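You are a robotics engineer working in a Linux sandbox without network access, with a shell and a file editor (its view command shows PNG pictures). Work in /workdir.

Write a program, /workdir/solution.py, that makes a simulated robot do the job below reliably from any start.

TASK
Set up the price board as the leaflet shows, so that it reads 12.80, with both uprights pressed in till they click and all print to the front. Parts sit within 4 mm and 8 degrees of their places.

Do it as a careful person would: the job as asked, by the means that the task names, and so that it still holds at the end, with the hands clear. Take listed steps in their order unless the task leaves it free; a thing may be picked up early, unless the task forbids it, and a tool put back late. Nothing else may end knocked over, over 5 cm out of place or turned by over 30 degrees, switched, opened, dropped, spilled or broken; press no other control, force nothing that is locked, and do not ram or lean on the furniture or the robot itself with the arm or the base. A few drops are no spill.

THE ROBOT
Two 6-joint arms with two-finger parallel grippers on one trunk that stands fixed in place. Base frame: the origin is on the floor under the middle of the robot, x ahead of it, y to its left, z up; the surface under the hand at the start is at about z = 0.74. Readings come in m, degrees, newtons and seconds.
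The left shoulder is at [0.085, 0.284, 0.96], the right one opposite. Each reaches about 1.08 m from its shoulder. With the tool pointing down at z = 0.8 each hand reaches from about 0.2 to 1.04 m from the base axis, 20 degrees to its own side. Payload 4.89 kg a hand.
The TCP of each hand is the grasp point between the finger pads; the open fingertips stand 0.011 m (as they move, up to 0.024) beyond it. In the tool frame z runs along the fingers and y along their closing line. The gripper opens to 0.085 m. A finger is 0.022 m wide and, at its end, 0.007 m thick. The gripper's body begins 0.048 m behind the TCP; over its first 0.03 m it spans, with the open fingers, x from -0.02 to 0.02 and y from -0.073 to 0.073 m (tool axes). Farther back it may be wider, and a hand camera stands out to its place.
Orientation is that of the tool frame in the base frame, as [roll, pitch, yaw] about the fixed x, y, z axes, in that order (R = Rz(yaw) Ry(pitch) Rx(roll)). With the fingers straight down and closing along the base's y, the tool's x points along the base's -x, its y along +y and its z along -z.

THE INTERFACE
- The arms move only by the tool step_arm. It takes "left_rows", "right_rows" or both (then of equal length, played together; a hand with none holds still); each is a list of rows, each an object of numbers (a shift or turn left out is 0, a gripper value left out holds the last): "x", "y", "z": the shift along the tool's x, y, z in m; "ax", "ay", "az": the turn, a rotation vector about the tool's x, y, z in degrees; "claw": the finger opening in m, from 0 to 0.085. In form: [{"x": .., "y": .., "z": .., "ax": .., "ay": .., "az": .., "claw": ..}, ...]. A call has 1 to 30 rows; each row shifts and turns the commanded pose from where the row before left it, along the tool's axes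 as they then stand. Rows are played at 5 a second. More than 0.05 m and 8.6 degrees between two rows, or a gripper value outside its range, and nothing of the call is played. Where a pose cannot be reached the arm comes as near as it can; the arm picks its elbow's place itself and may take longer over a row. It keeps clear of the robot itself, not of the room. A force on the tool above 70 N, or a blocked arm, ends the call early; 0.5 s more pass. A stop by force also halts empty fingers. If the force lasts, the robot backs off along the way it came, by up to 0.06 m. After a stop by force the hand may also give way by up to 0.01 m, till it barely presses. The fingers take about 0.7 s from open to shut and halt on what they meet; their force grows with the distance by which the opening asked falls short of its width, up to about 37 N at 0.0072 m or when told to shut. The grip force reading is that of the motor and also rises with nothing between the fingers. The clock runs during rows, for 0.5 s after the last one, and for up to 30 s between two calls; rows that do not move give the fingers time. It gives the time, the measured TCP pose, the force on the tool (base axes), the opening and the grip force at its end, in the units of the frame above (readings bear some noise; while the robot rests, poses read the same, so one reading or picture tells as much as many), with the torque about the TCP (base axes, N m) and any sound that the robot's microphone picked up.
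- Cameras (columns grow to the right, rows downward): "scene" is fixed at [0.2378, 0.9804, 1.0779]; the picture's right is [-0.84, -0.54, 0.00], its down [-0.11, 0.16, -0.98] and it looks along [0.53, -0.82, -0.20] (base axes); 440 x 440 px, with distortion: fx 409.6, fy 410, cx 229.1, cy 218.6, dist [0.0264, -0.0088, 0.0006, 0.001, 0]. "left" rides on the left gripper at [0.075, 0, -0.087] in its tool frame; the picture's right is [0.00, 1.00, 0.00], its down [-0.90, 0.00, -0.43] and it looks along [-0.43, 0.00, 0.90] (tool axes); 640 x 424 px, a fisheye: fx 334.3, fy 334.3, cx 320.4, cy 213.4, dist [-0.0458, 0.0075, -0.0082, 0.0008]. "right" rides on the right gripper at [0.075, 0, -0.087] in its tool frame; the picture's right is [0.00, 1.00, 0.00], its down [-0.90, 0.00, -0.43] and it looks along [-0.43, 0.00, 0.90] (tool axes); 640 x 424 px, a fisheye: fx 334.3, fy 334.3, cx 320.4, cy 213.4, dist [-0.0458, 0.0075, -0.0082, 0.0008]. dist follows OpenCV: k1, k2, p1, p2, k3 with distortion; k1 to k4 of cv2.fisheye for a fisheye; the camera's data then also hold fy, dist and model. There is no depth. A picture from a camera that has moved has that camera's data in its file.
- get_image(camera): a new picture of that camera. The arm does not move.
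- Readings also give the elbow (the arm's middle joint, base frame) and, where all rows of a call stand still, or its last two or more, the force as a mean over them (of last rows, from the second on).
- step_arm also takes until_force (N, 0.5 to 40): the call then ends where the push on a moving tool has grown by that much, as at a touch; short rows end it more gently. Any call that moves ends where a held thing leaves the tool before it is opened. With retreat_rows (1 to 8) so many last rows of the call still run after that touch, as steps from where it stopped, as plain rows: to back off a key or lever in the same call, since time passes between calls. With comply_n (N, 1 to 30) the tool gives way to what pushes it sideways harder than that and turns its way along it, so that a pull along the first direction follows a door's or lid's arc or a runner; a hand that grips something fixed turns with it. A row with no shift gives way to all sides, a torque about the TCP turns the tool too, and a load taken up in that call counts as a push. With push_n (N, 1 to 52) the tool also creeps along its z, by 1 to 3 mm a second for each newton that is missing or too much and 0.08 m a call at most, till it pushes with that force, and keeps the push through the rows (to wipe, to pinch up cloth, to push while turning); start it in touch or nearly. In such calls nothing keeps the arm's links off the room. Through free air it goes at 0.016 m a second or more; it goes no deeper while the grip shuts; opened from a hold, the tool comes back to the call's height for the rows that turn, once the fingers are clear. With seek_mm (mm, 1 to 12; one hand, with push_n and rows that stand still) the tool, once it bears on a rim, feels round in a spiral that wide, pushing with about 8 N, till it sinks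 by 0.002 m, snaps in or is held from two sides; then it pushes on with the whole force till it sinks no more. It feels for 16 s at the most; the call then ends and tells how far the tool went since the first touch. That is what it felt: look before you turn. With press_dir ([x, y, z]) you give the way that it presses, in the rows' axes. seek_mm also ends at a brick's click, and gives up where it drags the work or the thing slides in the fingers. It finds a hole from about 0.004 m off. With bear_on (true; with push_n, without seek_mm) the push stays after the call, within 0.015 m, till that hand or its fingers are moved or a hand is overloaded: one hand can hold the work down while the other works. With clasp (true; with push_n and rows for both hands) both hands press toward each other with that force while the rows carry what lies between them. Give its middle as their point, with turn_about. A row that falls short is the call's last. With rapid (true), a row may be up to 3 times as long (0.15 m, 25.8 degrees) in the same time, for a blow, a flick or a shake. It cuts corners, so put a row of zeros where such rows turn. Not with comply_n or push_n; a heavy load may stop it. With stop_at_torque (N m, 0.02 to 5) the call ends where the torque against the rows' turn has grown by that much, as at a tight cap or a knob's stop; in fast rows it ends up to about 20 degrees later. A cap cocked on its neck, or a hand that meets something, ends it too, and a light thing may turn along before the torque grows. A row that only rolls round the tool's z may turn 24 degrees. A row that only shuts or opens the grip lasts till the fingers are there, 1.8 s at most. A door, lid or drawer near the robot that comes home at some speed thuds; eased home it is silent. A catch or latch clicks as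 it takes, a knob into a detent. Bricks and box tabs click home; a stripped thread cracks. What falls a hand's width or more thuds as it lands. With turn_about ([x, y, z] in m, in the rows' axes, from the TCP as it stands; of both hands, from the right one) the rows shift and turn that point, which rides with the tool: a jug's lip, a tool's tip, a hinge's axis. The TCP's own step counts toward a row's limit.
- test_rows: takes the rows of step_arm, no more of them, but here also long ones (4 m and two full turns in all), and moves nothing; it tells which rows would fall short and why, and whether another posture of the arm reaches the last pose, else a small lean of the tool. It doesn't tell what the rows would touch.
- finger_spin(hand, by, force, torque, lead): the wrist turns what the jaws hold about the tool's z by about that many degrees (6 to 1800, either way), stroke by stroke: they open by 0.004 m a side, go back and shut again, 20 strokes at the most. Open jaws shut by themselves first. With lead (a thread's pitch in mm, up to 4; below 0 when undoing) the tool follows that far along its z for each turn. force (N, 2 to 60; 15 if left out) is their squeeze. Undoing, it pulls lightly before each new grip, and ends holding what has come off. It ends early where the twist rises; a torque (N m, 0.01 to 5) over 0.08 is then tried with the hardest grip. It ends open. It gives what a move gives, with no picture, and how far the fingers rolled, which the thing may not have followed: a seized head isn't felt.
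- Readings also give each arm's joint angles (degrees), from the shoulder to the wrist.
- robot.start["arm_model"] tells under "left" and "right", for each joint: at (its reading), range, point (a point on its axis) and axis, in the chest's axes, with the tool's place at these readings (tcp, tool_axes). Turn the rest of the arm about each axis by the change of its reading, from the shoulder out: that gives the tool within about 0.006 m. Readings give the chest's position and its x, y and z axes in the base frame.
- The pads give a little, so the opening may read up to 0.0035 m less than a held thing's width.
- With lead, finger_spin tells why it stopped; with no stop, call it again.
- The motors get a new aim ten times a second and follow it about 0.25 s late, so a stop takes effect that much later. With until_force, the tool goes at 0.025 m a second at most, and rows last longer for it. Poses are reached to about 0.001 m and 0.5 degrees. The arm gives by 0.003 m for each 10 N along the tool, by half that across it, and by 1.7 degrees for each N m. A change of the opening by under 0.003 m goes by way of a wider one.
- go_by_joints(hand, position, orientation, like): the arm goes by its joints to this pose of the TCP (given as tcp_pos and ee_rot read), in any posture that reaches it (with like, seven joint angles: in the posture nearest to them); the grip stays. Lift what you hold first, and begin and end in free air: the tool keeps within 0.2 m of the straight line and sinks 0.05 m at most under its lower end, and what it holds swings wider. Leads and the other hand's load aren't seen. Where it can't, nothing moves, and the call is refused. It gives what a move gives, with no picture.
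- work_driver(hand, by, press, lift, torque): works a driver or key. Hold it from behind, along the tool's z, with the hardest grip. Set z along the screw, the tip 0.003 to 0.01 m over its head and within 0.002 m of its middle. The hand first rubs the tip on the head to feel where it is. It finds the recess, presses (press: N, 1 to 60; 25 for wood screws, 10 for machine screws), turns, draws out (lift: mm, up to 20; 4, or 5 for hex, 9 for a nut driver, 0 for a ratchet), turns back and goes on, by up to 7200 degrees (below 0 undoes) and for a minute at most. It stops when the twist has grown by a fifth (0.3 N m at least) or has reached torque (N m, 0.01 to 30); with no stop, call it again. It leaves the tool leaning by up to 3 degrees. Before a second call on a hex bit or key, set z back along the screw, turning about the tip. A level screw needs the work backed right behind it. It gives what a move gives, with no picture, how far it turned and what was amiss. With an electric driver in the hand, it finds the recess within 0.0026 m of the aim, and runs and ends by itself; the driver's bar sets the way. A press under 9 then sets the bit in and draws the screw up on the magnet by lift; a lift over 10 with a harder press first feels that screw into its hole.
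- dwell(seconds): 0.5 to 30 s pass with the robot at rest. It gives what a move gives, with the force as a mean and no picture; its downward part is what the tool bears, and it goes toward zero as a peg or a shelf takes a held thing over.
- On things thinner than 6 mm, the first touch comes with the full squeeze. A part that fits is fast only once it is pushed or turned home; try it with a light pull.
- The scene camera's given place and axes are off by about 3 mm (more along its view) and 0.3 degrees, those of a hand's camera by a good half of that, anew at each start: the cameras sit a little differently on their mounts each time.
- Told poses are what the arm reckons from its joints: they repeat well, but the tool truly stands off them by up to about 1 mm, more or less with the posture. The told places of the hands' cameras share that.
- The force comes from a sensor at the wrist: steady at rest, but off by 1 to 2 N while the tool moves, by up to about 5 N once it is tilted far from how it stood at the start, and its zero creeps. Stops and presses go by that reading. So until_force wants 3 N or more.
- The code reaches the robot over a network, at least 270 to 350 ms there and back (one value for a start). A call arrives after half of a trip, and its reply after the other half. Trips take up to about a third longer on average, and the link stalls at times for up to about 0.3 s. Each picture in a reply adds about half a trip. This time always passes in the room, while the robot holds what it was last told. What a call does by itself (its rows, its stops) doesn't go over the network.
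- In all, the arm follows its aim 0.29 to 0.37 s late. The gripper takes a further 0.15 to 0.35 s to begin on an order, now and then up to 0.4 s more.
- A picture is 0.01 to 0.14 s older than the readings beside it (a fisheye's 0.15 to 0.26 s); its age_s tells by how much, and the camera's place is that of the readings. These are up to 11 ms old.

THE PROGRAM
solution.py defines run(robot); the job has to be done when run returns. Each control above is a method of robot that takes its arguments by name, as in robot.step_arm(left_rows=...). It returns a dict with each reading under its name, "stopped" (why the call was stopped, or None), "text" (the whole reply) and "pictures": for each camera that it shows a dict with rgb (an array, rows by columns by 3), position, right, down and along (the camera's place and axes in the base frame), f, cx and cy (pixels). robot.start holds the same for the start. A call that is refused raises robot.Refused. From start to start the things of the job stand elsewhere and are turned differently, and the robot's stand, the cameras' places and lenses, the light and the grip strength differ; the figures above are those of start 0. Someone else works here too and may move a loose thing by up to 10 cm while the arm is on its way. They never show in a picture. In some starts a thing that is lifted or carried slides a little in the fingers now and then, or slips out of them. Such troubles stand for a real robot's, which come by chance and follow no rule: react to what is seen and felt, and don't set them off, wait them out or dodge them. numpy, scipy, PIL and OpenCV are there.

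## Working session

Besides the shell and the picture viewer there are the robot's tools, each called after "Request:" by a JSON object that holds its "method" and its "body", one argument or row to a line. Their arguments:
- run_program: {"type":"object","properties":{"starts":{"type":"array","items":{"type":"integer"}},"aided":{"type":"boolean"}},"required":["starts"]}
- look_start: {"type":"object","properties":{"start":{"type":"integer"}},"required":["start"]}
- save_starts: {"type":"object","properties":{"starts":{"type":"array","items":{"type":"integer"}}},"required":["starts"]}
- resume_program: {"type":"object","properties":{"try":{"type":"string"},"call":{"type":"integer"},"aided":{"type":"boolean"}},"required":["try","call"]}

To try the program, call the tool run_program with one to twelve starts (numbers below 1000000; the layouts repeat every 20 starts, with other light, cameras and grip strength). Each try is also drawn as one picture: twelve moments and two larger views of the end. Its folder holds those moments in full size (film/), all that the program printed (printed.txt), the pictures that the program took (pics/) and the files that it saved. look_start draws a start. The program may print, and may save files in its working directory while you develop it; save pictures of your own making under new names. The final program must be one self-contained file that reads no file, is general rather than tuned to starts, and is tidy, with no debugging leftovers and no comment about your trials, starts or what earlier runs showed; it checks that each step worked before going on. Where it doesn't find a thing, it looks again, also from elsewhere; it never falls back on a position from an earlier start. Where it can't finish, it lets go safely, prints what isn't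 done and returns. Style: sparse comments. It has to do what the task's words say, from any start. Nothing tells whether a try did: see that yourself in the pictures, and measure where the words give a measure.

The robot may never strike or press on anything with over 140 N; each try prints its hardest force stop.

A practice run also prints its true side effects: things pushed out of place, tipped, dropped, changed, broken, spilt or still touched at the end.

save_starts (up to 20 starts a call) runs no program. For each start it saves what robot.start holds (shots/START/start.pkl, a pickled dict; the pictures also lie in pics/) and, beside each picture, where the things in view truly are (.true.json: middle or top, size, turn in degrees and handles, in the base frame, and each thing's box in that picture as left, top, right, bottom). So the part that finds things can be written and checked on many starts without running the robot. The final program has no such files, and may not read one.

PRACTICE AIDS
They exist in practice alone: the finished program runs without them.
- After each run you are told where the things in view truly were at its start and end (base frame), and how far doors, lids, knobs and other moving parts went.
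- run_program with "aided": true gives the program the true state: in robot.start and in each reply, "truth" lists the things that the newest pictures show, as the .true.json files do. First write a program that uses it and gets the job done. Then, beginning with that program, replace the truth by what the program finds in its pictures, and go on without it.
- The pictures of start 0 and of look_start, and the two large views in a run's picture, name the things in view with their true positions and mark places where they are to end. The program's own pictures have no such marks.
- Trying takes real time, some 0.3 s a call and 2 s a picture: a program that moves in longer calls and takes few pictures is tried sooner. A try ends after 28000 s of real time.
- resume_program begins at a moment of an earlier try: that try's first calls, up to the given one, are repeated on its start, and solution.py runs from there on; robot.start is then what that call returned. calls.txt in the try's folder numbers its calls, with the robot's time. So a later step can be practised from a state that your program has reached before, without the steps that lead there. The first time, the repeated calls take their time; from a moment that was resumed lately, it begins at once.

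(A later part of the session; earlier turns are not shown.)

```bash
cd /workdir && cat src/a_geom.py src/b_shapes.py src/c_vision.py
```

```text
"""Sets up the price board: tiles 1 2 8 0 and unit, two uprights, two panels, top rail, star."""
import contextlib
import copy
import dataclasses
import functools
import itertools

import cv2
import numpy as np
from scipy.ndimage import gaussian_filter1d
from scipy.optimize import linear_sum_assignment
from scipy.spatial.distance import cdist
from scipy.spatial.transform import Rotation

MM = 0.001
DEG = np.pi / 180
UP = np.array([0.0, 0.0, 1.0])


# ---------------------------------------------------------------- poses (4 x 4 matrices)

def shift(x=0.0, y=0.0, z=0.0):
    T = np.eye(4)
    T[:3, 3] = x, y, z
    return T


def at(x=0.0, y=0.0, z=0.0):
    return shift(x * MM, y * MM, z * MM)


def turn(x=0.0, y=0.0, z=0.0):
    T = np.eye(4)
    T[:3, :3] = Rotation.from_euler('xyz', [x, y, z], degrees=True).as_matrix()
    return T


def twist(v):
    T = shift(*v[:3])
    T[:3, :3] = Rotation.from_rotvec(v[3:]).as_matrix()
    return T


def untwist(T):
    return np.r_[T[:3, 3], Rotation.from_matrix(T[:3, :3]).as_rotvec()]


def inv(T):
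    return np.linalg.inv(T)


def apply(T, points):
    return np.asarray(points, float) @ T[:3, :3].T + T[:3, 3]


def yaw_of(T):
    return np.arctan2(T[1, 0], T[0, 0]) / DEG


def wrap(angle, period=360.0):
    return (angle + period / 2) % period - period / 2


def planar(x, y, yaw, z):
    return shift(x, y, z) @ turn(z=yaw)


def flat(T):
    return np.array([T[0, 3], T[1, 3], yaw_of(T)])


def apart(A, B):
    d = untwist(inv(A) @ B)
    return np.linalg.norm(d[:3]), np.linalg.norm(d[3:]) / DEG


def lattice(*axes):
    return list(itertools.product(*axes))


DOWN = turn(y=180)


# ---------------------------------------------------------------- shapes (mm; x to the right, y to the back, z up)

REDDER, YELLOWER, BLUER, ORANGER = (0.9, -0.6, -0.3), (0.45, 0.35, -0.8), (-0.8, 0.0, 0.8), (0.8, -0.2, -0.6)
DARKER, LIGHTER, ANY = (-0.33,) * 3, (0.33,) * 3, (0, 0, 0)
FAR = 0.06


class Shape:
    """Boxes that hide things, and edges to fit. An edge's tint is how its inner side differs from the outer;
    on an edge between two faces it holds only where one of them is turned away."""

    def __init__(self):
        self.boxes = np.zeros((0, 2, 3))
        self.edges = np.zeros((0, 2, 3))
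        self.faces = np.zeros((0, 2, 3))
        self.inward = np.zeros((0, 3))
        self.tints = np.zeros((0, 3))

    def edge(self, a, b, inward=(0, 0, 0), tint=ANY, faces=((0, 0, 0),) * 2):
        self.edges = np.r_[self.edges, [np.array([a, b]) * MM]]
        self.faces = np.r_[self.faces, [faces]]
        self.inward = np.r_[self.inward, [inward]]
        self.tints = np.r_[self.tints, [tint]]
        return self

    def rect(self, xs, ys, z, tint=ANY):
        for x, side in zip(sorted(xs), (1, -1)):
            self.edge((x, ys[0], z), (x, ys[1], z), (side, 0, 0), tint)
        for y, side in zip(sorted(ys), (1, -1)):
            self.edge((xs[0], y, z), (xs[1], y, z), (0, side, 0), tint)
        return self

    def solid(self, xs, ys, zs):
        self.boxes = np.r_[self.boxes, [np.sort(np.array([xs, ys, zs]), axis=1).T * MM]]
        return self

    def box(self, xs, ys, zs, tint=ANY, foot=True, top=True):
        ends = np.sort(np.array([xs, ys, zs], float), axis=1)
        for axis, i, j in itertools.product(range(3), (0, 1), (0, 1)):
            u, v = (axis + 1) % 3, (axis + 2) % 3
            points = np.zeros((2, 3))
            points[:, axis], points[:, u], points[:, v] = ends[axis], ends[u, i], ends[v, j]
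            faces = np.eye(3)[[u, v]] * [[2 * i - 1], [2 * j - 1]]
            if (foot or faces[:, 2].min() >= 0) and (top or faces[:, 2].max() <= 0):
                self.edge(*points, -faces.sum(0), tint, faces)
        return self.solid(xs, ys, zs)

    def add(self, other, offset):
        self.boxes = np.r_[self.boxes, other.boxes + np.multiply(offset, MM)]
        self.edges = np.r_[self.edges, other.edges + np.multiply(offset, MM)]
        for name in ('faces', 'inward', 'tints'):
            setattr(self, name, np.r_[getattr(self, name), getattr(other, name)])
        return self

    def distance(self, points):
        """Each point's distance from the nearest box, below 0 inside."""
        over = np.maximum(self.boxes[:, 0] - points[..., None, :], points[..., None, :] - self.boxes[:, 1])
        return (np.linalg.norm(np.maximum(over, 0), axis=-1) + np.minimum(over.max(-1), 0)).min(-1)

    def nearest(self, points):
        """The least distance of any of the points, FAR at most."""
        points = points[np.all((points > self.bounds[0] - FAR) & (points < self.bounds[1] + FAR), axis=1)]
        return self.distance(points).min(initial=FAR)

    def skin(self):
        """Points all over the boxes, closer together on the small ones."""
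        found = [np.unique(self.edges.reshape(-1, 3), axis=0)]
        for low, high in self.boxes:
            spacing = np.clip(np.median(high - low) / 4, 0.006, 0.02)
            points = np.array(lattice(*[np.linspace(a, b, 2 + int((b - a) / spacing)) for a, b in zip(low, high)]))
            found.append(points[((points == low) | (points == high)).any(1)])
        return np.vstack(found)

    def bounds(self):
        points = np.vstack([self.boxes.reshape(-1, 3), self.edges.reshape(-1, 3)])
        return np.array([points.min(0), points.max(0)])

    @property
    def middle(self):
        return self.bounds.mean(0)

    @property
    def size(self):
        return self.bounds[1] - self.bounds[0]

    def patches(self, size):
        """Middles, outward normals and areas of patches that cover the boxes."""
        found = []
        for box, axis, side in itertools.product(self.boxes, range(3), (0, 1)):
            counts = np.where(np.arange(3) == axis, 1, np.ceil((box[1] - box[0]) / size)).astype(int)
            steps = (box[1] - box[0]) / counts
            middles = box[0] + (np.array(list(np.ndindex(*counts))) + 0.5) * steps
            middles[:, axis] = box[side, axis]
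            found += [(*m, *np.eye(3)[axis] * (2 * side - 1), steps.prod() / steps[axis]) for m in middles]
        found = np.array(found)
        return found[:, :3], found[:, 3:6], found[:, 6]

    def hides(self, eye, points):
        if not len(self.boxes) or not len(points):
            return np.zeros(len(points), bool)
        way = points - eye
        way[np.abs(way) < 1e-9] = 1e-9
        t = (self.boxes + np.array([[0.02], [-0.02]]) * MM - eye) / way[:, None, None, :]
        enter, leave = t.min(2).max(2), t.max(2).min(2)
        return ((enter < leave) & (enter < 1) & (leave > 0)).any(1)


def gap(A, a, B, b):
    """The distance between the shapes a and b at the poses A and B, FAR at most."""
    T = inv(B) @ A
    if np.linalg.norm(apply(T, a.middle) - b.middle) > (np.linalg.norm(a.size) + np.linalg.norm(b.size)) / 2 + FAR:
        return FAR
    least = b.nearest(apply(T, a.skin))
    return least if least == FAR else min(least, a.nearest(apply(inv(T), b.skin)))


def span(middle, size):
    return middle - size / 2, middle + size / 2


def tip_depth(width):
    """How far the fingertips stand beyond the TCP."""
    return np.sqrt(0.057 ** 2 - (width / 2 - 0.006) ** 2) - 0.0327


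def sag(tool, pose, shape):
    """How far a held part could slide down and still be in the fingers."""
    return np.clip(apply(pose, shape.skin)[:, 2].max() - apply(tool, (0, 0, 0.024))[2], 0, 0.11)


@functools.lru_cache(None)
def gripper_shape(width):
    half, tip = width / MM / 2, tip_depth(width) / MM
    s = Shape().solid((-39, 39), (-44, 44), (-250, -72)).solid((-22, 22), (-74, 74), (-80, -47))
    s.solid((58, 95), (-20, 20), (-125, -92))
    for side in (-1, 1):
        s.solid((-11.5, 11.5), (side * half, side * (half + 9)), (tip - 22, tip + 0.5))
        s.solid((-11.5, 11.5), (side * half, side * (half + 15)), (tip - 45, tip - 12))
        s.solid((-20, 20), (side * (half * 0.6 + 1), side * (half + 36)), (-50, tip - 36))
    return s


def open_fingers_shape():
    s = Shape()
    for k in (-1, 1):
        s.edge((10.6, k * 44.45, -26.6), (10.6, k * 44.45, 10.1), (0, k, 0), LIGHTER)
        s.edge((10.6, k * 49.7, -26.6), (10.6, k * 49.7, -2), (0, -k, 0), LIGHTER)
        s.edge((10.6, k * 44.45, -26.6), (10.6, k * 49.7, -26.6), (0, 0, 1), LIGHTER)
        s.edge((10.6, k * 42.6, 10.1), (10.6, k * 49.7, 10.1), (0, 0, -1), DARKER)
        s.edge((10.6, k * 42.6, 10.1), (-10.6, k * 42.6, 10.1), (0, 0, -1), DARKER)
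        s.edge((-10.6, k * 42.6, 10.1), (-10.6, k * 42.6, -26.6), (0, k, 0), DARKER)
    return s


PLATE_TOP, STRIP_Y, STRIP_TOP = 14, -40, 34
SLOTS = (-98.2, -52.1, 4.1, 50.2, 98.2)
SOCKET_X, SOCKET_Y, SOCKET_TOP, GROOVE_FOOT = 112.2, 35.4, 42, 68
RACK_PLACES = [(x, y) for y in (-110.3, -20.3, 69.7) for x in (-66, 0, 66)]


def base_shape():
    s = Shape().solid(span(0, 266), span(0, 126), (0, PLATE_TOP - 0.5)).rect(span(0, 270), span(0, 129.8), 11.5, DARKER)
    s.box(span(0, 250.5), span(STRIP_Y, 18.2), (PLATE_TOP, STRIP_TOP), REDDER)
    s.box(span(-24, 9.1), span(STRIP_Y, 4.1), (STRIP_TOP, 48), YELLOWER, foot=False)
    for x in SLOTS:
        s.rect(span(x, 43.6), span(STRIP_Y, 7), STRIP_TOP, DARKER)
    for x in (-SOCKET_X, SOCKET_X):
        s.box(span(x, 36), span(SOCKET_Y, 30), (PLATE_TOP, SOCKET_TOP), foot=False)
        s.rect(span(x, 24.6), span(SOCKET_Y, 18.3), SOCKET_TOP, DARKER)
    return s


def plate_shape(width, height, tint):
    return Shape().box(span(0, width), span(0, 4), (0, height), tint)


def upright_shape():
    s = Shape().box(span(0, 20), span(0, 14), (2, 198), top=False)
    for k in (-1, 1):
        s.edge((-8.7, 6.7 * k, 199), (8.7, 6.7 * k, 199), faces=((0, k, 0), (0, 0, 1)))
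        for y in (-2.3, 2.3):
            s.edge((10 * k, y, GROOVE_FOOT), (10 * k, y, 188), (0, -y, 0), DARKER, ((k, 0, 0), (-k, 0, 0)))
    return s


def rail_shape():
    return Shape().box(span(0, 256), span(0, 24), (0, 22)).rect(span(0, 28.6), span(0, 6.5), 22, DARKER)


def star_shape():
    s = Shape().box(span(0, 24), span(0, 3), (0, 24), ORANGER, top=False)
    s.solid(span(0, 48), span(0, 3), (30, 82)).solid(span(0, 69), span(0, 3), span(56, 4))
    rim = [np.array([r * np.cos(k * np.pi / 14), 0, r * np.sin(k * np.pi / 14)])
           for k, r in zip(range(-4, 19), itertools.cycle((35.5, 30)))]
    for a, b in zip(rim, rim[1:]):
        inward = np.cross((0, -1, 0), b - a)
        s.edge(a + (0, 0, 56), b + (0, 0, 56), inward / np.linalg.norm(inward), ORANGER)
    return s


def figure_rack_shape():
    s = Shape().rect(span(0, 220), span(0, 280), 8).solid(span(0, 216), span(0, 276), (0, 6))
    for x, y in RACK_PLACES[1::3]:
        s.box(span(x, 188), span(y, 17), (8, 24), foot=False)
    return s


def frame_rack_shape():
    s = Shape().rect(span(0, 280), span(0, 290), 8, BLUER).solid(span(0, 276), span(0, 286), (0, 7))
    s.box(span(0, 160), span(107, 32), (8, 34), foot=False)
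    for x, y in itertools.product((-70, 70), (-45, 30)):
        s.solid(span(x, 22), span(y, 16), (8, 22))
    return s


def leaflet_zone():
    """Where the leaflet may stand, from the figure rack."""
    s = Shape()
    for step in range(4):
        s.solid(span(0, 460), (200 + 35 * step, 450), (80 * step, 80 * step + 70))
    return s


def arc(x, z, radius_x, radius_z, first=0, last=360):
    return [(x + radius_x * np.cos(a), z + radius_z * np.sin(a)) for a in np.linspace(first, last, 24) * DEG]


STROKES = {'0': [arc(0, 42, 11, 17.5)],
           '1': [[(-7, 52), (3, 59), (3, 25)]],
           '2': [arc(0, 50, 10, 9.5, 165, -30) + [(-10, 26), (11, 26)]],
           '4': [[(6, 25), (6, 59), (-11, 35), (13, 35)]],
           '7': [[(-11, 58), (11, 58), (-3, 25)]],
           '8': [arc(0, 51, 9.5, 8.5), arc(0, 34.5, 11, 10)]}

BASE, FIGURE_RACK, FRAME_RACK, LEAFLET_ZONE = base_shape(), figure_rack_shape(), frame_rack_shape(), leaflet_zone()
TILE, UNIT = plate_shape(40, 66, YELLOWER), plate_shape(40, 66, ANY)
NAME_PANEL, OFFER_PANEL = plate_shape(214, 74, ANY), plate_shape(214, 40, REDDER)
UPRIGHT, RAIL, STAR = upright_shape(), rail_shape(), star_shape()



@dataclasses.dataclass
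class Mark:
    """Print or a recess that tells which way a part is turned: points on a face, and their log colours."""
    points: np.ndarray
    normal: np.ndarray
    shades: np.ndarray


def face_points(middle, size):
    return np.array(lattice(*[np.linspace(*span(m, s), 1 + int(s / 1.2)) for m, s in zip(middle, size)])) * MM


def recess(middle, size, surround, normal):
    points = face_points(middle, surround)
    inside = np.all(np.abs(points / MM - middle) <= np.divide(size, 2) + 0.01, axis=1)
    return Mark(points, np.array(normal), np.outer(inside, [-0.4] * 3))


MARKS = {UPRIGHT: [recess((10 * k, 0, 162), (0, 4.6, 48), (0, 11, 48), (k, 0, 0)) for k in (-1, 1)],
         RAIL: [recess((0, 0, 22), (28.6, 6.5, 0), (42, 18, 0), UP)]
         + [recess((SOCKET_X * k, 0, 0), (22, 16, 0), (29, 22, 0), -UP) for k in (-1, 1)]}


def turnings(shape):
    """The ways in which a part may be turned with the same outline."""
    ways = {UPRIGHT: [turn(), turn(x=180)], RAIL: [turn(x=a) for a in (0, 90, 180, 270)], STAR: [turn(), turn(z=180)]}
    return [shift(*shape.middle) @ way @ shift(*-shape.middle)
            for way in ways.get(shape, [turn(), turn(x=180), turn(y=180), turn(z=180)])]

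# ---------------------------------------------------------------- pictures and edge fitting

class View:
    """A picture with its camera. `screens` are (pose, shape) pairs that hide what lies behind them."""

    def __init__(self, picture, pose=None, screens=()):
        self.rgb = picture['rgb'].astype(np.float32)
        self.focal = np.array([picture['f'], picture.get('fy', picture['f'])])
        self.centre = np.array([picture['cx'], picture['cy']])
        self.dist = np.asarray(picture.get('dist', np.zeros(5)), float)
        self.fisheye = picture.get('model') == 'fisheye'
        self.pose = camera_pose(picture) if pose is None else pose
        self.screens = list(screens)

    def project(self, points, pose=None):
        q = apply(inv(self.pose if pose is None else pose), points)
        r = np.hypot(q[..., 0], q[..., 1]) + 1e-12
        angle = np.arctan2(r, q[..., 2])
        k = self.dist
        if self.fisheye:
            a = np.minimum(angle, 1.3) ** 2
            rho = angle * (1 + a * (k[0] + a * (k[1] + a * (k[2] + a * k[3]))))
        else:
            t = np.tan(np.minimum(angle, 1.0))
            rho = t * (1 + t * t * (k[0] + t * t * k[1]))
        return self.centre + self.focal * q[..., :2] * (rho / r)[..., None]

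    def inside(self, uv, margin=4):
        h, w = self.rgb.shape[:2]
        ok = (uv[..., 0] > margin) & (uv[..., 0] < w - margin) & (uv[..., 1] > margin) & (uv[..., 1] < h - margin)
        return ok & (np.linalg.norm((uv - self.centre) / self.focal, axis=-1) < 0.94)

    def rays(self, uv):
        """Unit directions (base frame) of these pixels."""
        angles = np.linspace(0, 1.25 if self.fisheye else 0.95, 400)
        radii = self.project(np.c_[np.sin(angles), 0 * angles, np.cos(angles)], np.eye(4))[:, 0] - self.centre[0]
        d = (uv - self.centre) / self.focal
        r = np.linalg.norm(d, axis=-1, keepdims=True) + 1e-9
        angle = np.interp(r, radii / self.focal[0], angles)
        return np.concatenate([d / r * np.sin(angle), np.cos(angle)], -1) @ self.pose[:3, :3].T

    def sample(self, uv, image=None):
        image = self.rgb if image is None else image
        flat = uv.reshape(-1, 2).astype(np.float32)
        grid = np.pad(flat, ((0, -len(flat) % 512), (0, 0))).reshape(-1, 512, 2)
        out = cv2.remap(image, grid, None, cv2.INTER_CUBIC, borderMode=cv2.BORDER_REPLICATE)
        return out.reshape((-1,) + image.shape[2:])[:len(flat)].reshape(uv.shape[:-1] + image.shape[2:])

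    def clear(self, points, others=()):
        """Which points are in the picture with nothing known in front of them."""
        ok = self.inside(self.project(points))
        for pose, shape in self.screens + list(others):
            ok[ok] = ~shape.hides(apply(inv(pose), self.pose[:3, 3]), apply(inv(pose), points[ok]))
        return ok


def camera_pose(picture):
    T = shift(*picture['position'])
    T[:3, :3] = Rotation.from_matrix(np.array([picture[k] for k in ('right', 'down', 'along')]).T).as_matrix()
    return T


class Body:
    """A shape at a pose, free by `play` (mm and degrees, along and about the axes of `pivot`)."""

    def __init__(self, shape, pose, play=(0,) * 6, pivot=np.eye(4), reach=8):
        self.shape, self.pose, self.pivot, self.reach = shape, pose, pivot, reach
        self.play = np.array(play, float) * np.repeat([MM, DEG], 3)
        self.match = 0.0
        self.seen = 0

    def moved(self, v):
        return self.pose @ self.pivot @ twist(v) @ inv(self.pivot)


class Trace:
    """Short pieces of a body's edges in one view, with the picture's contrast across each piece."""
    STEP = 0.5

    def __init__(self, view, body, others, reach):
        self.view, self.body = view, body
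        shape = body.shape
        ends = apply(body.pose, shape.edges)
        pixels = np.linalg.norm(np.diff(view.project(ends), axis=1)[:, 0], axis=1)
        count = np.where(pixels > 6, np.clip(np.round(pixels / 12), 1, 30), 0).astype(int)
        self.edge = np.repeat(np.arange(len(ends)), count)
        index = np.arange(len(self.edge)) - np.repeat(np.cumsum(count) - count, count)
        trim = np.minimum(2.0 / np.maximum(pixels, 1), 0.3)[self.edge, None]
        along = trim + (1 - 2 * trim) * (index[:, None] + np.linspace(0.1, 0.9, 5)) / count[self.edge, None]
        a, b = shape.edges[self.edge, 0, None], shape.edges[self.edge, 1, None]
        local = a + (b - a) * along[..., None]
        world = apply(body.pose, local)
        ok = view.clear(world[:, ::2].reshape(-1, 3), others).reshape(-1, 3).all(1)
        self.edge, self.along, self.local = self.edge[ok], along[ok, 2], local[ok, 2]
        self.size = len(self.edge)
        if not self.size:
            return
        uv = view.project(world[ok])
        tangent = uv[:, -1] - uv[:, 0]
        self.normal = tangent[:, ::-1] * [-1, 1] / np.linalg.norm(tangent, axis=1, keepdims=True)
        self.uv = uv[:, 2]
        self.offsets = np.arange(-reach - 3, reach + 3.01, self.STEP)
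        across = self.offsets[:, None] * self.normal[:, None, None, :]
        profile = view.sample(uv[:, :, None, :] + across).mean(1)
        slope = gaussian_filter1d(profile, 0.7 / self.STEP, axis=1, order=1, mode='nearest') / self.STEP
        level = 25 + gaussian_filter1d(profile.mean(2), 12 / self.STEP, axis=1, mode='nearest')
        to_eye = apply(inv(body.pose), view.pose[:3, 3]) - self.local
        crease = (np.einsum('mfc,mc->mf', shape.faces[self.edge], to_eye) > 0).all(1)
        tint = shape.tints[self.edge] * ~crease[:, None]
        inward = view.project(apply(body.pose, self.local + 0.3 * MM * shape.inward[self.edge])) - self.uv
        signed = np.einsum('mtc,mc->mt', slope, tint) * np.sign((inward * self.normal).sum(1))[:, None]
        grey = slope.mean(2, keepdims=True)
        plain = np.linalg.norm(grey + 1.5 * (slope - grey), axis=2) / np.sqrt(3)
        self.contrast = np.where(tint.any(1)[:, None], np.maximum(signed, 0), plain) / level
        self.worth = self.contrast / (self.contrast + 0.04)
        self.expected = np.zeros(self.size)

    def score(self, moves):
        """Mean worth of the pieces for each row of pixel moves along their normals."""
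        i = np.clip(np.round((moves - self.offsets[0]) / self.STEP).astype(int), 0, len(self.offsets) - 1)
        return self.worth[np.arange(self.size), i].mean(-1)

    def align(self, reach, swing):
        """Best slide and turn of the whole outline in the picture."""
        steps = np.arange(-reach, reach + 0.01, 1.0)
        arm = self.uv - self.uv.mean(0)
        spin = arm[:, 0] * self.normal[:, 1] - arm[:, 1] * self.normal[:, 0]
        spin /= max(np.abs(spin).max(), 1.0)
        grid = np.array(list(itertools.product(steps, steps, np.arange(-swing, swing + 0.01, 1.0))))
        moves = grid @ np.c_[self.normal, spin].T
        self.expected = moves[np.argmax(self.score(moves) - 0.03 * (grid ** 2).sum(1) / max(reach, 1) ** 2)]

    def peaks(self, width):
        """The edge nearest to where each piece is expected, and its weight."""
        c = self.contrast
        top = np.zeros_like(c, bool)
        top[:, 1:-1] = (c[:, 1:-1] > c[:, :-2]) & (c[:, 1:-1] >= c[:, 2:])
        merit = top * self.worth * np.exp(-0.5 * ((self.offsets - self.expected[:, None]) / width) ** 2)
        i = np.clip(merit.argmax(1), 1, len(self.offsets) - 2)
        m = np.arange(self.size)
        left, mid, right = c[m, i - 1], c[m, i], c[m, i + 1]
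        fine = np.clip(0.5 * (right - left) / np.maximum(2 * mid - left - right, 1e-9), -0.5, 0.5)
        weight = np.where((merit[m, i] > 0.03) & (mid > 0.012), self.worth[m, i], 0.0)
        return self.offsets[i] + fine * self.STEP, weight


def fit(views, bodies, camera_play=(0.0, 0.0), rounds=2):
    """Moves bodies and cameras, each within its play, till the bodies' edges lie on those in the pictures."""
    items = list(bodies) + list(views)
    play = np.concatenate([b.play for b in bodies] + [np.repeat(np.multiply(camera_play, [MM, DEG]), 3)] * len(views))
    prior = np.diag(np.ones(len(play)))
    total = np.zeros(len(play))
    normal = prior
    for lap in range(rounds):
        solids = [(b.pose, b.shape) for b in bodies]
        traces = [Trace(v, b, solids, 2 * b.reach if lap == 0 else 3)
                  for v in views for b in bodies if len(b.shape.edges)]
        traces = [t for t in traces if t.size >= 3]
        if not traces:
            break
        blocks = []
        for t in traces:
            if lap == 0:
                t.align(t.body.reach, t.body.reach // 2 if t.body.play[3:].max() > 0.5 * DEG else 0)
            J = np.zeros((t.size, len(play)))
            world = apply(t.body.pose, t.local)
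            for k, e in enumerate(np.eye(6) * 1e-5):
                J[:, 6 * items.index(t.body) + k] = \
                    ((t.view.project(apply(t.body.moved(e), t.local)) - t.uv) * t.normal).sum(1)
                J[:, 6 * items.index(t.view) + k] = \
                    ((t.view.project(world, t.view.pose @ twist(e)) - t.uv) * t.normal).sum(1)
            blocks.append(J * play / 1e-5)
        J = np.vstack(blocks)
        for width in (2.0, 1.5, 1.0, 0.8) if lap == 0 else (1.2, 0.9, 0.7):
            found, weight = map(np.concatenate, zip(*[t.peaks(width) for t in traces]))
            miss = found - np.concatenate([t.expected for t in traces])
            for _ in range(3):
                w = weight / (1 + (miss / (0.6 * width)) ** 2) / 0.7 ** 2
                normal = J.T @ (J * w[:, None]) + prior
                x = np.linalg.solve(normal, J.T @ (w * found) - total)
                miss = found - J @ x
            for t, block in zip(traces, blocks):
                t.expected = block @ x
        total += x
        good = np.split((np.abs(miss) < 1.0) & (weight > 0.3), np.cumsum([t.size for t in traces])[:-1])
        for b in bodies:
            own = np.concatenate([g for t, g in zip(traces, good) if t.body is b] + [np.zeros(0, bool)])
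            b.seen, b.match = int(own.sum()), own.sum() / max(len(own), 1)
        for item, v in zip(items, (x * play).reshape(-1, 6)):
            item.pose = item.moved(v) if isinstance(item, Body) else item.pose @ twist(v)
    spread = np.sqrt(np.diag(np.linalg.inv(normal))) * play
    for b, s in zip(bodies, spread.reshape(-1, 6)):
        b.spread = s / np.repeat([MM, DEG], 3)
```

```bash
cd /workdir && cat src/d_search.py src/d_wide.py src/e_robot.py
```

```text
# ---------------------------------------------------------------- finding things by their colours

CELL = 0.004
TABLE_AREA = (0.32, 1.32), (-0.8, 0.8)


def ramp(value, zero, one):
    return np.clip((value - zero) / (one - zero), 0, 1)


def colour_maps(view, table):
    """For each colour a map from -1 (absent) to 1, measured against the table's colour; 0 behind the hands."""
    if hasattr(view, 'maps'):
        return view.maps
    h, w = view.rgb.shape[:2]
    coarse = np.stack(np.meshgrid(np.arange(1.5, w, 4), np.arange(1.5, h, 4)), -1)
    rays = view.rays(coarse).reshape(-1, 3)
    spots = view.pose[:3, 3] + rays * np.clip((table - view.pose[2, 3]) / np.minimum(rays[:, 2:], -1e-3), 0, 2)
    free = view.clear(spots).reshape(coarse.shape[:2])
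    log = np.log(cv2.GaussianBlur(view.rgb, (0, 0), 0.7) + 8)
    ground = log[2::4, 2::4][free & ((spots[:, 0] > 0.5) & (spots[:, 0] < 1.15)).reshape(free.shape)]
    if len(ground) < 100:
        ground = log[2::4, 2::4].reshape(-1, 3)
    ground = ground[np.ptp(ground, axis=1) < 0.35]
    ground = ground[ground[:, 1] >= np.percentile(ground[:, 1], 90) - 0.35]
    r, g, b = np.moveaxis(log - np.median(ground, axis=0), -1, 0)
    light = (r + g + b) / 3
    grey = ramp(np.maximum(np.abs(r - g), np.abs(r - b)), 0.42, 0.28)
    maps = dict(red=ramp(r - g, 0.5, 0.75) * ramp(g - b, 0.45, 0.3),
                orange=ramp(r - g, 0.4, 0.6) * ramp(g - b, 0.3, 0.45),
                yellow=ramp(g - b, 0.3, 0.55) * ramp(r - g, 0.55, 0.4),
                blue=ramp(b - r, 0.25, 0.45),
                dark=ramp(light, -0.4, -0.65) * grey,
                pale=ramp(light, -0.6, -0.4) * grey)
    free = cv2.erode(cv2.resize(free.astype(np.uint8), (w, h), interpolation=cv2.INTER_NEAREST), np.ones((7, 7)))
    view.maps = {name: ((2 * m - 1) * free).astype(np.float32) for name, m in maps.items()}
    view.free = free.astype(np.float32)
    return view.maps


def colour_at(views, table, colour, points):
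    """The colour map's mean over the views at these points; 0 where none of them sees."""
    total, count = np.zeros(points.shape[:-1], np.float32), np.zeros(points.shape[:-1], np.float32)
    for view in views:
        layer = colour_maps(view, table)[colour]
        uv = view.project(points)
        u, v = np.moveaxis(np.clip(np.round(uv), 0, np.array(layer.shape[::-1]) - 1).astype(int), -1, 0)
        seen = view.inside(uv)
        total += layer[v, u] * seen
        count += view.free[v, u] * seen
    return total / np.maximum(count, 1)


def search(views, table, pattern, yaws, near=None, radius=0.15, count=1):
    """The best (score, pose) pairs for a pattern: a list of (colour, weight, height, points), in mm."""
    area = TABLE_AREA if near is None else [span(c, 2 * radius + 0.4) for c in near[:2]]
    xs, ys = (np.arange(*limits, CELL) for limits in area)
    grid = np.stack(np.meshgrid(xs, ys, [table], indexing='ij'), -1)[:, :, 0]
    layers = {key: np.pad(colour_at(views, table, key[0], grid + UP * key[1] * MM), 60)
              for key in {(colour, height) for colour, _, height, _ in pattern}}
    scores = np.zeros((len(yaws), len(xs), len(ys)), np.float32)
    for score, yaw in zip(scores, yaws):
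        for colour, weight, height, points in pattern:
            cells = np.round(np.array(points) * MM @ turn(z=yaw)[:2, :2].T / CELL).astype(int) + 60
            part = sum(layers[colour, height][i:i + len(xs), j:j + len(ys)] for i, j in cells)
            score += part * (weight / len(points))
    scores /= sum(abs(part[1]) for part in pattern)
    if near is not None:
        scores[:, np.linalg.norm(grid[..., :2] - near[:2], axis=-1) > radius] = -1
    found = []
    for _ in range(count):
        k, i, j = np.unravel_index(scores.argmax(), scores.shape)
        k0, i0, j0 = max(k - 3, 0), max(i - 6, 0), max(j - 6, 0)
        peak = np.maximum(scores[k0:k + 4, i0:i + 7, j0:j + 7] - scores[k, i, j] + 0.03, 0)
        dk, di, dj = np.tensordot(np.indices(peak.shape), peak, 3) / peak.sum()
        yaw = yaws[k0] + dk * (yaws[1] - yaws[0])
        found.append((float(scores[k, i, j]), planar(xs[i0] + di * CELL, ys[j0] + dj * CELL, yaw, table)))
        scores[:, max(i - 15, 0):i + 16, max(j - 15, 0):j + 16] = -1
    return found


def frame_points(half_x, half_y):
    t = np.linspace(-0.95, 0.95, 9)
    return lattice(t * half_x, (-half_y, half_y)) + lattice((-half_x, half_x), t * half_y)


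BASE_PATTERN = [('red', 3, 30, lattice(np.linspace(-120, 120, 15), (-45, -35))),
                ('red', -1, 30, lattice(np.linspace(-110, 110, 7), (-70, -12))),
                ('red', -0.5, 30, lattice((-138, 138), (-44, -36))),
                ('dark', 2, 12, lattice(np.linspace(-126, 126, 9), (0, 30, 57))),
                ('dark', -1, 12, frame_points(147, 77))]
FRAME_RACK_PATTERN = [('blue', 2, 8, frame_points(134, 139)), ('blue', -2, 8, frame_points(148, 153)),
                      ('blue', 1, 8, lattice(np.linspace(-100, 100, 5), (-75, -15, 70)))]
FIGURE_RACK_PATTERN = [('yellow', 1, z, [(x + dx, y) for x, y in RACK_PLACES[:6] for dx in (-16, 16)])
                       for z in (30, 45, 60, 73)]
FIGURE_RACK_PATTERN += [('yellow', -0.5, 73, [(x + dx, y + 16) for x, y in RACK_PLACES[:6] for dx in (-12, 12)]),
                        ('orange', 0.7, 45, lattice((-12, 12), (70,))), ('orange', 0.3, 90, lattice((-8, 8), (70,)))]
RAIL_PATTERN = [('dark', 3, 24, lattice(np.linspace(-122, 122, 15), (-7, 7))),
                ('dark', -2, 24, lattice(np.linspace(-120, 120, 9), (-34, 34))),
                ('dark', -0.6, 24, lattice((-144, 144), (-4, 4)))]



# ---------------------------------------------------------------- wide searches for a part that has slid or fallen

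def depth_map(view, solids):
    """The distance to the nearest of the (pose, shape) solids at each pixel; infinite where there is none."""
    h, w = view.rgb.shape[:2]
    rays = view.rays(np.stack(np.meshgrid(np.arange(0.5, w, 2), np.arange(0.5, h, 2)), -1)).reshape(-1, 3)
    depth = np.full(len(rays), np.inf, np.float32)
    for pose, shape in solids:
        eye, local = apply(inv(pose), view.pose[:3, 3]), rays @ pose[:3, :3] + 1e-12
        for box in shape.boxes - eye:
            middle, radius = box.mean(0), np.linalg.norm(box[1] - box[0]) / 2
            limit = middle @ middle - radius ** 2
            near = np.flatnonzero(local @ middle > (np.sqrt(limit) if limit > 0 else -np.inf))
            t = box[:, None] / local[near]
            enter, leave = t.min(0).max(1), t.max(0).min(1)
            hit = (enter < leave) & (enter > 0)
            depth[near[hit]] = np.minimum(depth[near[hit]], enter[hit])
    return cv2.resize(depth.reshape(h // 2, w // 2), (w, h), interpolation=cv2.INTER_NEAREST)


class Probe:
    """A view with the distance to what is known at each pixel."""

    def __init__(self, view, solids):
        self.view, self.eye = view, view.pose[:3, 3]
        self.depth = depth_map(view, view.screens + list(solids))

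    def pixels(self, points, slack=0.004):
        """Row and column of each point, and whether it can be seen."""
        uv = self.view.project(points)
        u, v = np.moveaxis(np.clip(np.round(uv), 0, np.array(self.depth.shape[::-1]) - 1).astype(int), -1, 0)
        return uv, (v, u), self.view.inside(uv) & (np.linalg.norm(points - self.eye, axis=-1) < self.depth[v, u] + slack)


def carry(poses, vectors, w=1):
    """Points (w = 1) or directions (w = 0) as they lie at each of the poses."""
    return vectors @ poses[:, :3, :3].transpose(0, 2, 1) + w * poses[:, None, :3, 3]


def scatter(poses, spread, pivot, rng):
    """Each pose shifted and turned about the pivot at random (mm and degrees)."""
    v = rng.normal(size=(len(poses), 6)) * spread * np.repeat([MM, DEG], 3)
    moves = np.tile(np.eye(4), (len(poses), 1, 1))
    moves[:, :3, :3], moves[:, :3, 3] = Rotation.from_rotvec(v[:, 3:]).as_matrix(), v[:, :3]
    return poses @ shift(*pivot) @ moves @ shift(*-pivot)


def climb(score, poses, spread, pivot, keep=40, laps=10, tries=20):
    """The best poses climb the score by shrinking random steps. Returns scores and poses, best first."""
    rng = np.random.default_rng(0)
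    scores = np.concatenate([score(poses[i:i + 1000]) for i in range(0, len(poses), 1000)])
    for lap in range(laps):
        order = np.argsort(-scores)[:keep if lap < laps // 2 else max(keep // 3, 1)]
        scores, poses = scores[order], poses[order]
        trials = scatter(np.repeat(poses, tries, axis=0), np.multiply(spread, 0.8 ** lap), pivot, rng)
        results = score(trials).reshape(-1, tries)
        best = results.argmax(1) + tries * np.arange(len(poses))
        better = results.max(1) > scores
        scores[better], poses[better] = results.max(1)[better], trials[best][better]
    order = np.argsort(-scores)
    return scores[order], poses[order]


def edge_scorer(probes, shape, blur=1.4):
    """A function that rates poses by how much of the shape's outline lies on edges in the pictures."""
    lengths = np.linalg.norm(shape.edges[:, 1] - shape.edges[:, 0], axis=1)
    counts = np.clip(np.round(lengths / 0.006), 1, 10).astype(int)
    edge = np.repeat(np.arange(len(counts)), counts)
    along = np.concatenate([(np.arange(n) + 0.5) / n for n in counts])[:, None]
    ways = (shape.edges[:, 1] - shape.edges[:, 0])[edge]
    points, steps = shape.edges[edge, 0] + along * ways, ways / counts[edge, None]
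    inwards, firsts, slopes = 0.3 * MM * shape.inward[edge], np.cumsum(counts) - counts, []
    for probe in probes:
        smooth = cv2.GaussianBlur(probe.view.rgb, (0, 0), blur)
        level = 25 + cv2.GaussianBlur(smooth.mean(2), (0, 0), 8)
        slopes.append(np.stack(np.gradient(smooth, axis=(1, 0)), -1) / level[..., None, None])

    def score(poses):
        world, total = carry(poses, points), np.zeros(len(poses))
        for probe, slope in zip(probes, slopes):
            uv, index, seen = probe.pixels(world)
            to_eye = np.einsum('nji,nj->ni', poses[:, :3, :3], probe.eye - poses[:, :3, 3])[:, None] - points
            facing = np.einsum('mfc,nmc->nmf', shape.faces[edge], to_eye)
            way, inward = (probe.view.project(world + carry(poses, v, 0)) - uv for v in (0.1 * steps, inwards))
            length = np.linalg.norm(way, axis=-1) + 1e-9
            way /= length[..., None]
            normal = way[..., ::-1] * [-1, 1]
            normal *= np.sign((normal * inward).sum(-1) + 1e-12)[..., None]
            across, lengthwise = (np.einsum('nmcd,nmd->nmc', slope[index], v) for v in (normal, way))
            tinted = shape.tints[edge].any(1) & ~(facing > 0).all(-1)
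            contrast = np.where(tinted, (across * shape.tints[edge]).sum(-1), np.abs(across).mean(-1))
            contrast = np.maximum(contrast - 1.5 * np.abs(lengthwise).mean(-1), 0)
            weight = 10 * length * (seen & (facing >= 0).any(-1))
            shown, worth = (np.add.reduceat(v, firsts, axis=1) for v in (weight, weight * contrast / (contrast + 0.02)))
            total += (np.sqrt(shown) * (worth / (shown + 1e-9) - 0.4)).sum(1)
        return total
    return score


def slide_search(probes, shape, pose, grip):
    """The pose of a held part that may have slid and turned between the pads; `grip` is the tool in its frame."""
    rng = np.random.default_rng(0)
    score, tool = edge_scorer(probes, shape), pose @ grip
    drops = np.linspace(0, sag(tool, pose, shape), 800)
    down = tool[:3, :3] @ (-tool[2, :3] * (1, 0, 1))
    starts = np.vstack([tool[None], scatter(np.array([shift(*down * drop) @ tool for drop in drops]), (3, 0, 3, 0, 3, 0), np.zeros(3), rng),
                        scatter(np.tile(tool, (2200, 1, 1)), (14, 0, 16, 0, 14, 0), np.zeros(3), rng)])
    scores, tools = climb(lambda poses: score(poses @ inv(grip)), starts, (4, 0.4, 4, 0, 3, 0), np.zeros(3), keep=24)
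    return tools[0] @ inv(grip)


def change_map(probe, before, table, vacated):
    """From -1 where a picture is as before to 1 where it has changed; 0 where the part stood before."""
    view = probe.view
    h, w = view.rgb.shape[:2]
    rays = view.rays(np.stack(np.meshgrid(np.arange(w), np.arange(h)), -1))
    depth = np.minimum(probe.depth, np.clip((table - probe.eye[2]) / np.minimum(rays[..., 2], -1e-3), 0, 2))
    old = before.sample(before.project(probe.eye + rays * depth[..., None]))
    new, old = (np.log(cv2.GaussianBlur(np.maximum(image, 0), (0, 0), 1.0) + 15) for image in (view.rgb, old))
    new -= np.median((new - old)[::4, ::4], axis=(0, 1))
    square = np.ones((3, 3))
    step = np.maximum(new - cv2.dilate(old, square), 0) - np.maximum(cv2.erode(old, square) - new, 0)
    shadow = ramp(np.ptp(step, axis=2), 0.14, 0.07) * ramp(step.mean(2), -0.8, -0.6) * (step.mean(2) < 0)
    changed = ramp(np.abs(step).max(2), 0.025, 0.11) * (1 - 0.35 * shadow)
    blind = cv2.dilate(np.isfinite(depth_map(view, [vacated])).astype(np.uint8), np.ones((7, 7)))
    return ((2 * changed - 1) * (1 - blind)).astype(np.float32)


def region_scorer(probes, changes, shape):
    """A function that rates poses by how much of the shape falls on what has changed: about 1 for each view."""
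    points, normals, areas = shape.patches(max(0.008, shape.size.max() / 18))
    areas = areas / np.prod(np.sort(shape.size)[1:]) * 0.5 ** 2

    def score(poses):
        world, ways, total = carry(poses, points), carry(poses, normals, 0), np.zeros(len(poses))
        for probe, change in zip(probes, changes):
            _, index, seen = probe.pixels(world)
            to_eye = probe.eye - world
            cover = areas * np.maximum((ways * to_eye).sum(-1), 0) / np.linalg.norm(to_eye, axis=-1) ** 3
            total += (cover * seen * change[index]).sum(1)
        return total
    return score


def fallen_poses(probes, changes, shape, table, allowed, count=6000):
    """Random poses of the shape, most of them lying flat, at spots that have changed in several views."""
    rng, spots = np.random.default_rng(0), [np.zeros((0, 3))]
    smooth = [cv2.blur(change, (5, 5)) for change in changes]
    for probe, change in zip(probes, smooth):
        pixels = np.argwhere(change > 0.1)[:, ::-1]
        if len(pixels):
            rays = probe.view.rays(rng.choice(pixels, 6000))
            heights = np.minimum(rng.exponential(rng.choice((0.015, 0.1), len(rays))), 0.3)
            spots.append(probe.eye + rays * ((table + heights - probe.eye[2]) / np.minimum(rays[:, 2], -0.1))[:, None])
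    spots = np.vstack(spots)
    spots = spots[allowed(spots)]
    if not len(spots):
        return np.zeros((0, 4, 4))
    votes = sum(change[index] * seen for change, (_, index, seen) in zip(smooth, (p.pixels(spots) for p in probes)))
    spots = spots[np.argsort(-votes)[:1500]]
    sides = [T for T in Rotation.create_group('O').as_matrix() if np.abs(T[2]) @ shape.size < 0.03]
    lying = Rotation.from_rotvec(np.outer(rng.uniform(0, 2 * np.pi, count), UP)).as_matrix() @ rng.choice(sides, count)
    poses = np.tile(np.eye(4), (count, 1, 1))
    poses[:, :3, :3] = np.where(rng.random((count, 1, 1)) < 0.5, lying, Rotation.from_quat(rng.normal(size=(count, 4))).as_matrix())
    inner = shape.middle + shape.size * rng.uniform(-0.4, 0.4, (count, 3))
    poses[:, :3, 3] = rng.choice(spots, count) - np.einsum('nij,nj->ni', poses[:, :3, :3], inner)
    return poses


def support_scorer(solids, shape, table):
    """A function that gives, for poses of the shape, minus the mm by which it floats or sinks into something."""
    points = shape.skin[np.linspace(0, len(shape.skin) - 1, 60).astype(int)]
    points = np.vstack([points] + [lattice(*box.T) for box in shape.boxes])

    def score(poses):
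        world = carry(poses, points)
        least = world[..., 2].min(1) - table
        for pose, solid in solids:
            least = np.minimum(least, solid.distance(apply(inv(pose), world)).min(1))
        return -np.maximum(np.abs(least / MM - 0.5) - 1, 0)
    return score


def shades(view, points):
    """The log colours at these points, smoothed over about a millimetre."""
    blur = 1.2 * MM * view.focal[0] / np.linalg.norm(points.reshape(-1, 3).mean(0) - view.pose[:3, 3])
    return np.log(np.maximum(view.sample(view.project(points), cv2.GaussianBlur(view.rgb, (0, 0), blur)), 0) + 15)


def likeness(mark, view, pose):
    """How well the picture shows the mark on a part at this pose, up to 1; None if that face can't be seen."""
    to_eye = apply(inv(pose), view.pose[:3, 3]) - mark.points.mean(0)
    seen = view.clear(apply(pose, mark.points))
    if mark.normal @ to_eye < 0.4 * np.linalg.norm(to_eye) or seen.mean() < 0.5:
        return None
    slips = np.array(lattice(*[(0,) if k else (-1.5, 0, 1.5) for k in mark.normal])) * MM
    found = shades(view, apply(pose, mark.points[seen] + slips[:, None]))
    found, wanted = (v - v.mean(-2, keepdims=True) for v in (found, mark.shades[seen]))
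    spread = wanted.std() * np.hypot(found.std((1, 2)), 0.3 * wanted.std())
    return max(((wanted * found).mean((1, 2)) / (spread + 1e-9)).max(), 0.0)


# ---------------------------------------------------------------- the robot

OPEN = 0.085


class Trouble(Exception):
    """A step did not work."""


class Dropped(Trouble):
    """A part has left the fingers."""


class Hand:
    def __init__(self, name, start):
        self.name = name
        self.side = 1 if name == 'left' else -1
        self.read(start)
        self.aim = self.pose
        self.claw = OPEN
        self.holds = 0.0
        self.mount = inv(self.pose) @ camera_pose(start['pictures'][name])
        self.mend = np.eye(4)
        self.mends = []
        self.model = {k: np.array(v, float) for k, v in start['arm_model'][name].items()}
        self.chest = np.array(start['chest position'])

    def read(self, reply):
        self.pose = shift(*reply[self.name + '_tcp_pos']) @ turn(*reply[self.name + '_ee_rot'])
        self.force = np.array(reply[self.name + '_contact_force'])
        self.torque = np.array(reply[self.name + '_torque'])
        self.width = reply[self.name + '_width']
        self.joints = np.array(reply[self.name + '_joint angles'], float)

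    def lag(self):
        """What has to be added to a pose for the arm to get there."""
        return inv(self.pose) @ self.aim

    def rows(self, path):
        steps = [untwist(inv(A) @ B) / np.repeat([1, DEG], 3) for A, B in zip(path, path[1:])]
        return [dict(zip(('x', 'y', 'z', 'ax', 'ay', 'az', 'claw'), map(float, (*step, self.claw)))) for step in steps]

    @contextlib.contextmanager
    def supposing(self, pose, joints):
        saved = self.pose, self.joints
        self.pose, self.joints = pose, joints
        try:
            yield
        finally:
            self.pose, self.joints = saved

    def calibrate(self, picture):
        """Corrects the camera's told place by where it sees its own open fingers."""
        view, fingers = View(picture), Body(open_fingers_shape(), self.pose, reach=12)
        fit([view], [fingers], (2.0, 0.25), rounds=3)
        if fingers.match > 0.6:
            self.mends.append(untwist(inv(camera_pose(picture)) @ view.pose))
            self.mend = twist(np.median(self.mends, axis=0))

    def chain(self, joints):
        """The tool's pose, and each joint's point and axis, at these joint angles."""
        m = self.model
        T = shift(*self.chest)
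        points, axes = [], []
        for point, axis, change in zip(m['point'], m['axis'], (joints - m['at']) * DEG):
            points.append(apply(T, point))
            axes.append(T[:3, :3] @ axis)
            K = np.cross(np.eye(3), axis / max(np.linalg.norm(axis), 1e-9))
            step = np.eye(4)
            step[:3, :3] += np.sin(change) * K + (1 - np.cos(change)) * K @ K
            step[:3, 3] = point - step[:3, :3] @ point
            T = T @ step
        tool = shift(*m['tcp'])
        tool[:3, :3] = m['tool_axes'].T
        return T @ tool, np.array(points), np.array(axes)

    def solve(self, goal, joints):
        """Joint angles near the given ones that reach the pose, or None."""
        for _ in range(25):
            T, points, axes = self.chain(joints)
            error = np.r_[goal[:3, 3] - T[:3, 3], 0.3 * Rotation.from_matrix(goal[:3, :3] @ T[:3, :3].T).as_rotvec()]
            if np.linalg.norm(error) < 0.0005:
                return joints
            J = np.c_[np.cross(axes, T[:3, 3] - points), 0.3 * axes].T
            step = J.T @ np.linalg.solve(J @ J.T + 1e-4 * np.eye(6), error) / DEG
            joints = joints + step / max(1.0, np.abs(step).max() / 20)
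        return None

    def follow(self, poses, joints=None, step=0.12):
        """The (pose, joint angles) along these poses; None if the arm would near a limit, stretch or flip."""
        joints = self.joints if joints is None else joints
        low, high = self.model['range'].T
        last, states = self.chain(joints)[0], []
        for goal in poses:
            for T in between(last, goal, step, 20):
                joints = self.solve(T, joints)
                if joints is None or np.minimum(joints - low, high - joints)[high > low].min() < 4 \
                        or joints[3] < 14 or not 15 < joints[5] < 165:
                    return None
                states.append((T, joints))
            last = goal
        return states

    def reaches(self, pose):
        """The joint angles for this pose in the arm's usual posture, or None."""
        if np.linalg.norm(apply(pose, (0, 0, -0.26)) - self.chest - self.model['point'][0]) > 1.0:
            return None
        states = self.follow([shift(0.6, 0.3 * self.side, 1.0) @ DOWN, pose], self.model['at'], 0.25)
        return states and states[-1][1]

    def wrist(self, joints):
        """Points along the forearm and the wrist."""
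        tool, points, _ = self.chain(joints)
        corners = [points[3], points[4], points[5], apply(tool, (0, 0, -0.24))]
        return np.vstack([np.linspace(a, b, n) for a, b, n in zip(corners, corners[1:], (8, 4, 3))])


def between(A, B, step, spin):
    """Poses on the straight way from A to B, B included."""
    way = B[:3, 3] - A[:3, 3]
    swing = untwist(inv(A) @ B)[3:]
    n = int(max(1, np.ceil(np.linalg.norm(way) / step - 1e-6), np.ceil(np.linalg.norm(swing) / DEG / spin - 1e-6)))
    return [shift(*way * i / n) @ A @ twist(np.r_[0, 0, 0, swing * i / n]) for i in range(1, n + 1)]


class Rig:
    def __init__(self, robot):
        self.robot = robot
        self.left, self.right = self.hands = [Hand(name, robot.start) for name in ('left', 'right')]
        self.reply = robot.start
        self.clicked = False

    def other(self, hand):
        return self.left if hand is self.right else self.right

    def take(self, reply):
        self.reply = reply
        for hand in self.hands:
            hand.read(reply)
        self.clicked |= any('heard' in line and ('snap' in line or 'click' in line) for line in reply['text'].split('\n'))

    def check_holds(self):
        for hand in self.hands:
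            if hand.width < 0.5 * hand.holds:
                raise Dropped(f'a part slipped out of the {hand.name} hand')

    def play(self, paths, **options):
        """Plays lists of poses, one for each hand named. Returns why it was stopped, or None."""
        while any(paths.values()):
            paths = {hand: between(hand.aim, path[0], 0.049, 8.5) + path[1:] if path else [hand.aim]
                     for hand, path in paths.items()}
            length = min(max(map(len, paths.values())), 30)
            played = {hand: ([hand.aim] + path + path[-1:] * length)[:length + 1] for hand, path in paths.items()}
            paths = {hand: path[length:] for hand, path in paths.items()}
            self.take(self.robot.step_arm(**{hand.name + '_rows': hand.rows(path) for hand, path in played.items()}, **options))
            stopped = self.reply['stopped']
            for hand, path in played.items():
                off = apart(path[-1], hand.pose)[0]
                if stopped and "row's line" in stopped:
                    fine = [T for A, B in zip(path, path[1:]) for T in between(A, B, 0.0002, 0.2)]
                    hand.aim = min(fine, key=lambda T: np.linalg.norm((T - hand.pose)[:3] * [0.1, 0.1, 0.1, 1]))
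                else:
                    hand.aim = hand.pose if stopped or off > 0.004 + 0.0004 * np.linalg.norm(hand.force) else path[-1]
                stopped = stopped or ('the arm fell short' if off > 0.025 else None)
            self.check_holds()
            if stopped:
                return stopped
        return None

    def move(self, routes, step=0.045, spin=8.0, settle=2, **options):
        paths = {}
        for hand, route in routes.items():
            legs = [between(A, B, step, spin) + [B] for A, B in zip([hand.aim] + list(route), route)
                    if not np.allclose(A, B)]
            paths[hand] = sum(legs, [])[:-1] + [route[-1]] * (settle if legs else max(settle, 1))
        return self.play(paths, **options)

    def go(self, hand, *route, claw=None, **options):
        if claw is not None:
            hand.claw = claw
        return self.move({hand: route}, **options)

    def grip(self, hand, claw):
        self.go(hand, hand.aim, claw=claw, settle=1)

    def look(self, hand, picture=None):
        picture = picture or self.robot.get_image(camera=hand.name)['pictures'][hand.name]
        if hand.width > 0.084 and len(hand.mends) < 5:
            hand.calibrate(picture)
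        screens = [(h.pose, gripper_shape(h.width)) for h in self.hands]
        return View(picture, camera_pose(picture) @ hand.mend, screens)

    def viewpoint(self, hand, eye, target, yaw=0.0):
        """The tool pose that puts the hand's camera at `eye`, looking at `target`."""
        along = np.subtract(target, eye) / np.linalg.norm(np.subtract(target, eye))
        right = turn(z=yaw)[:3, 1]
        right = right - along * (along @ right)
        right /= np.linalg.norm(right)
        T = shift(*eye)
        T[:3, :3] = np.c_[right, np.cross(along, right), along]
        return T @ inv(hand.mount)
```

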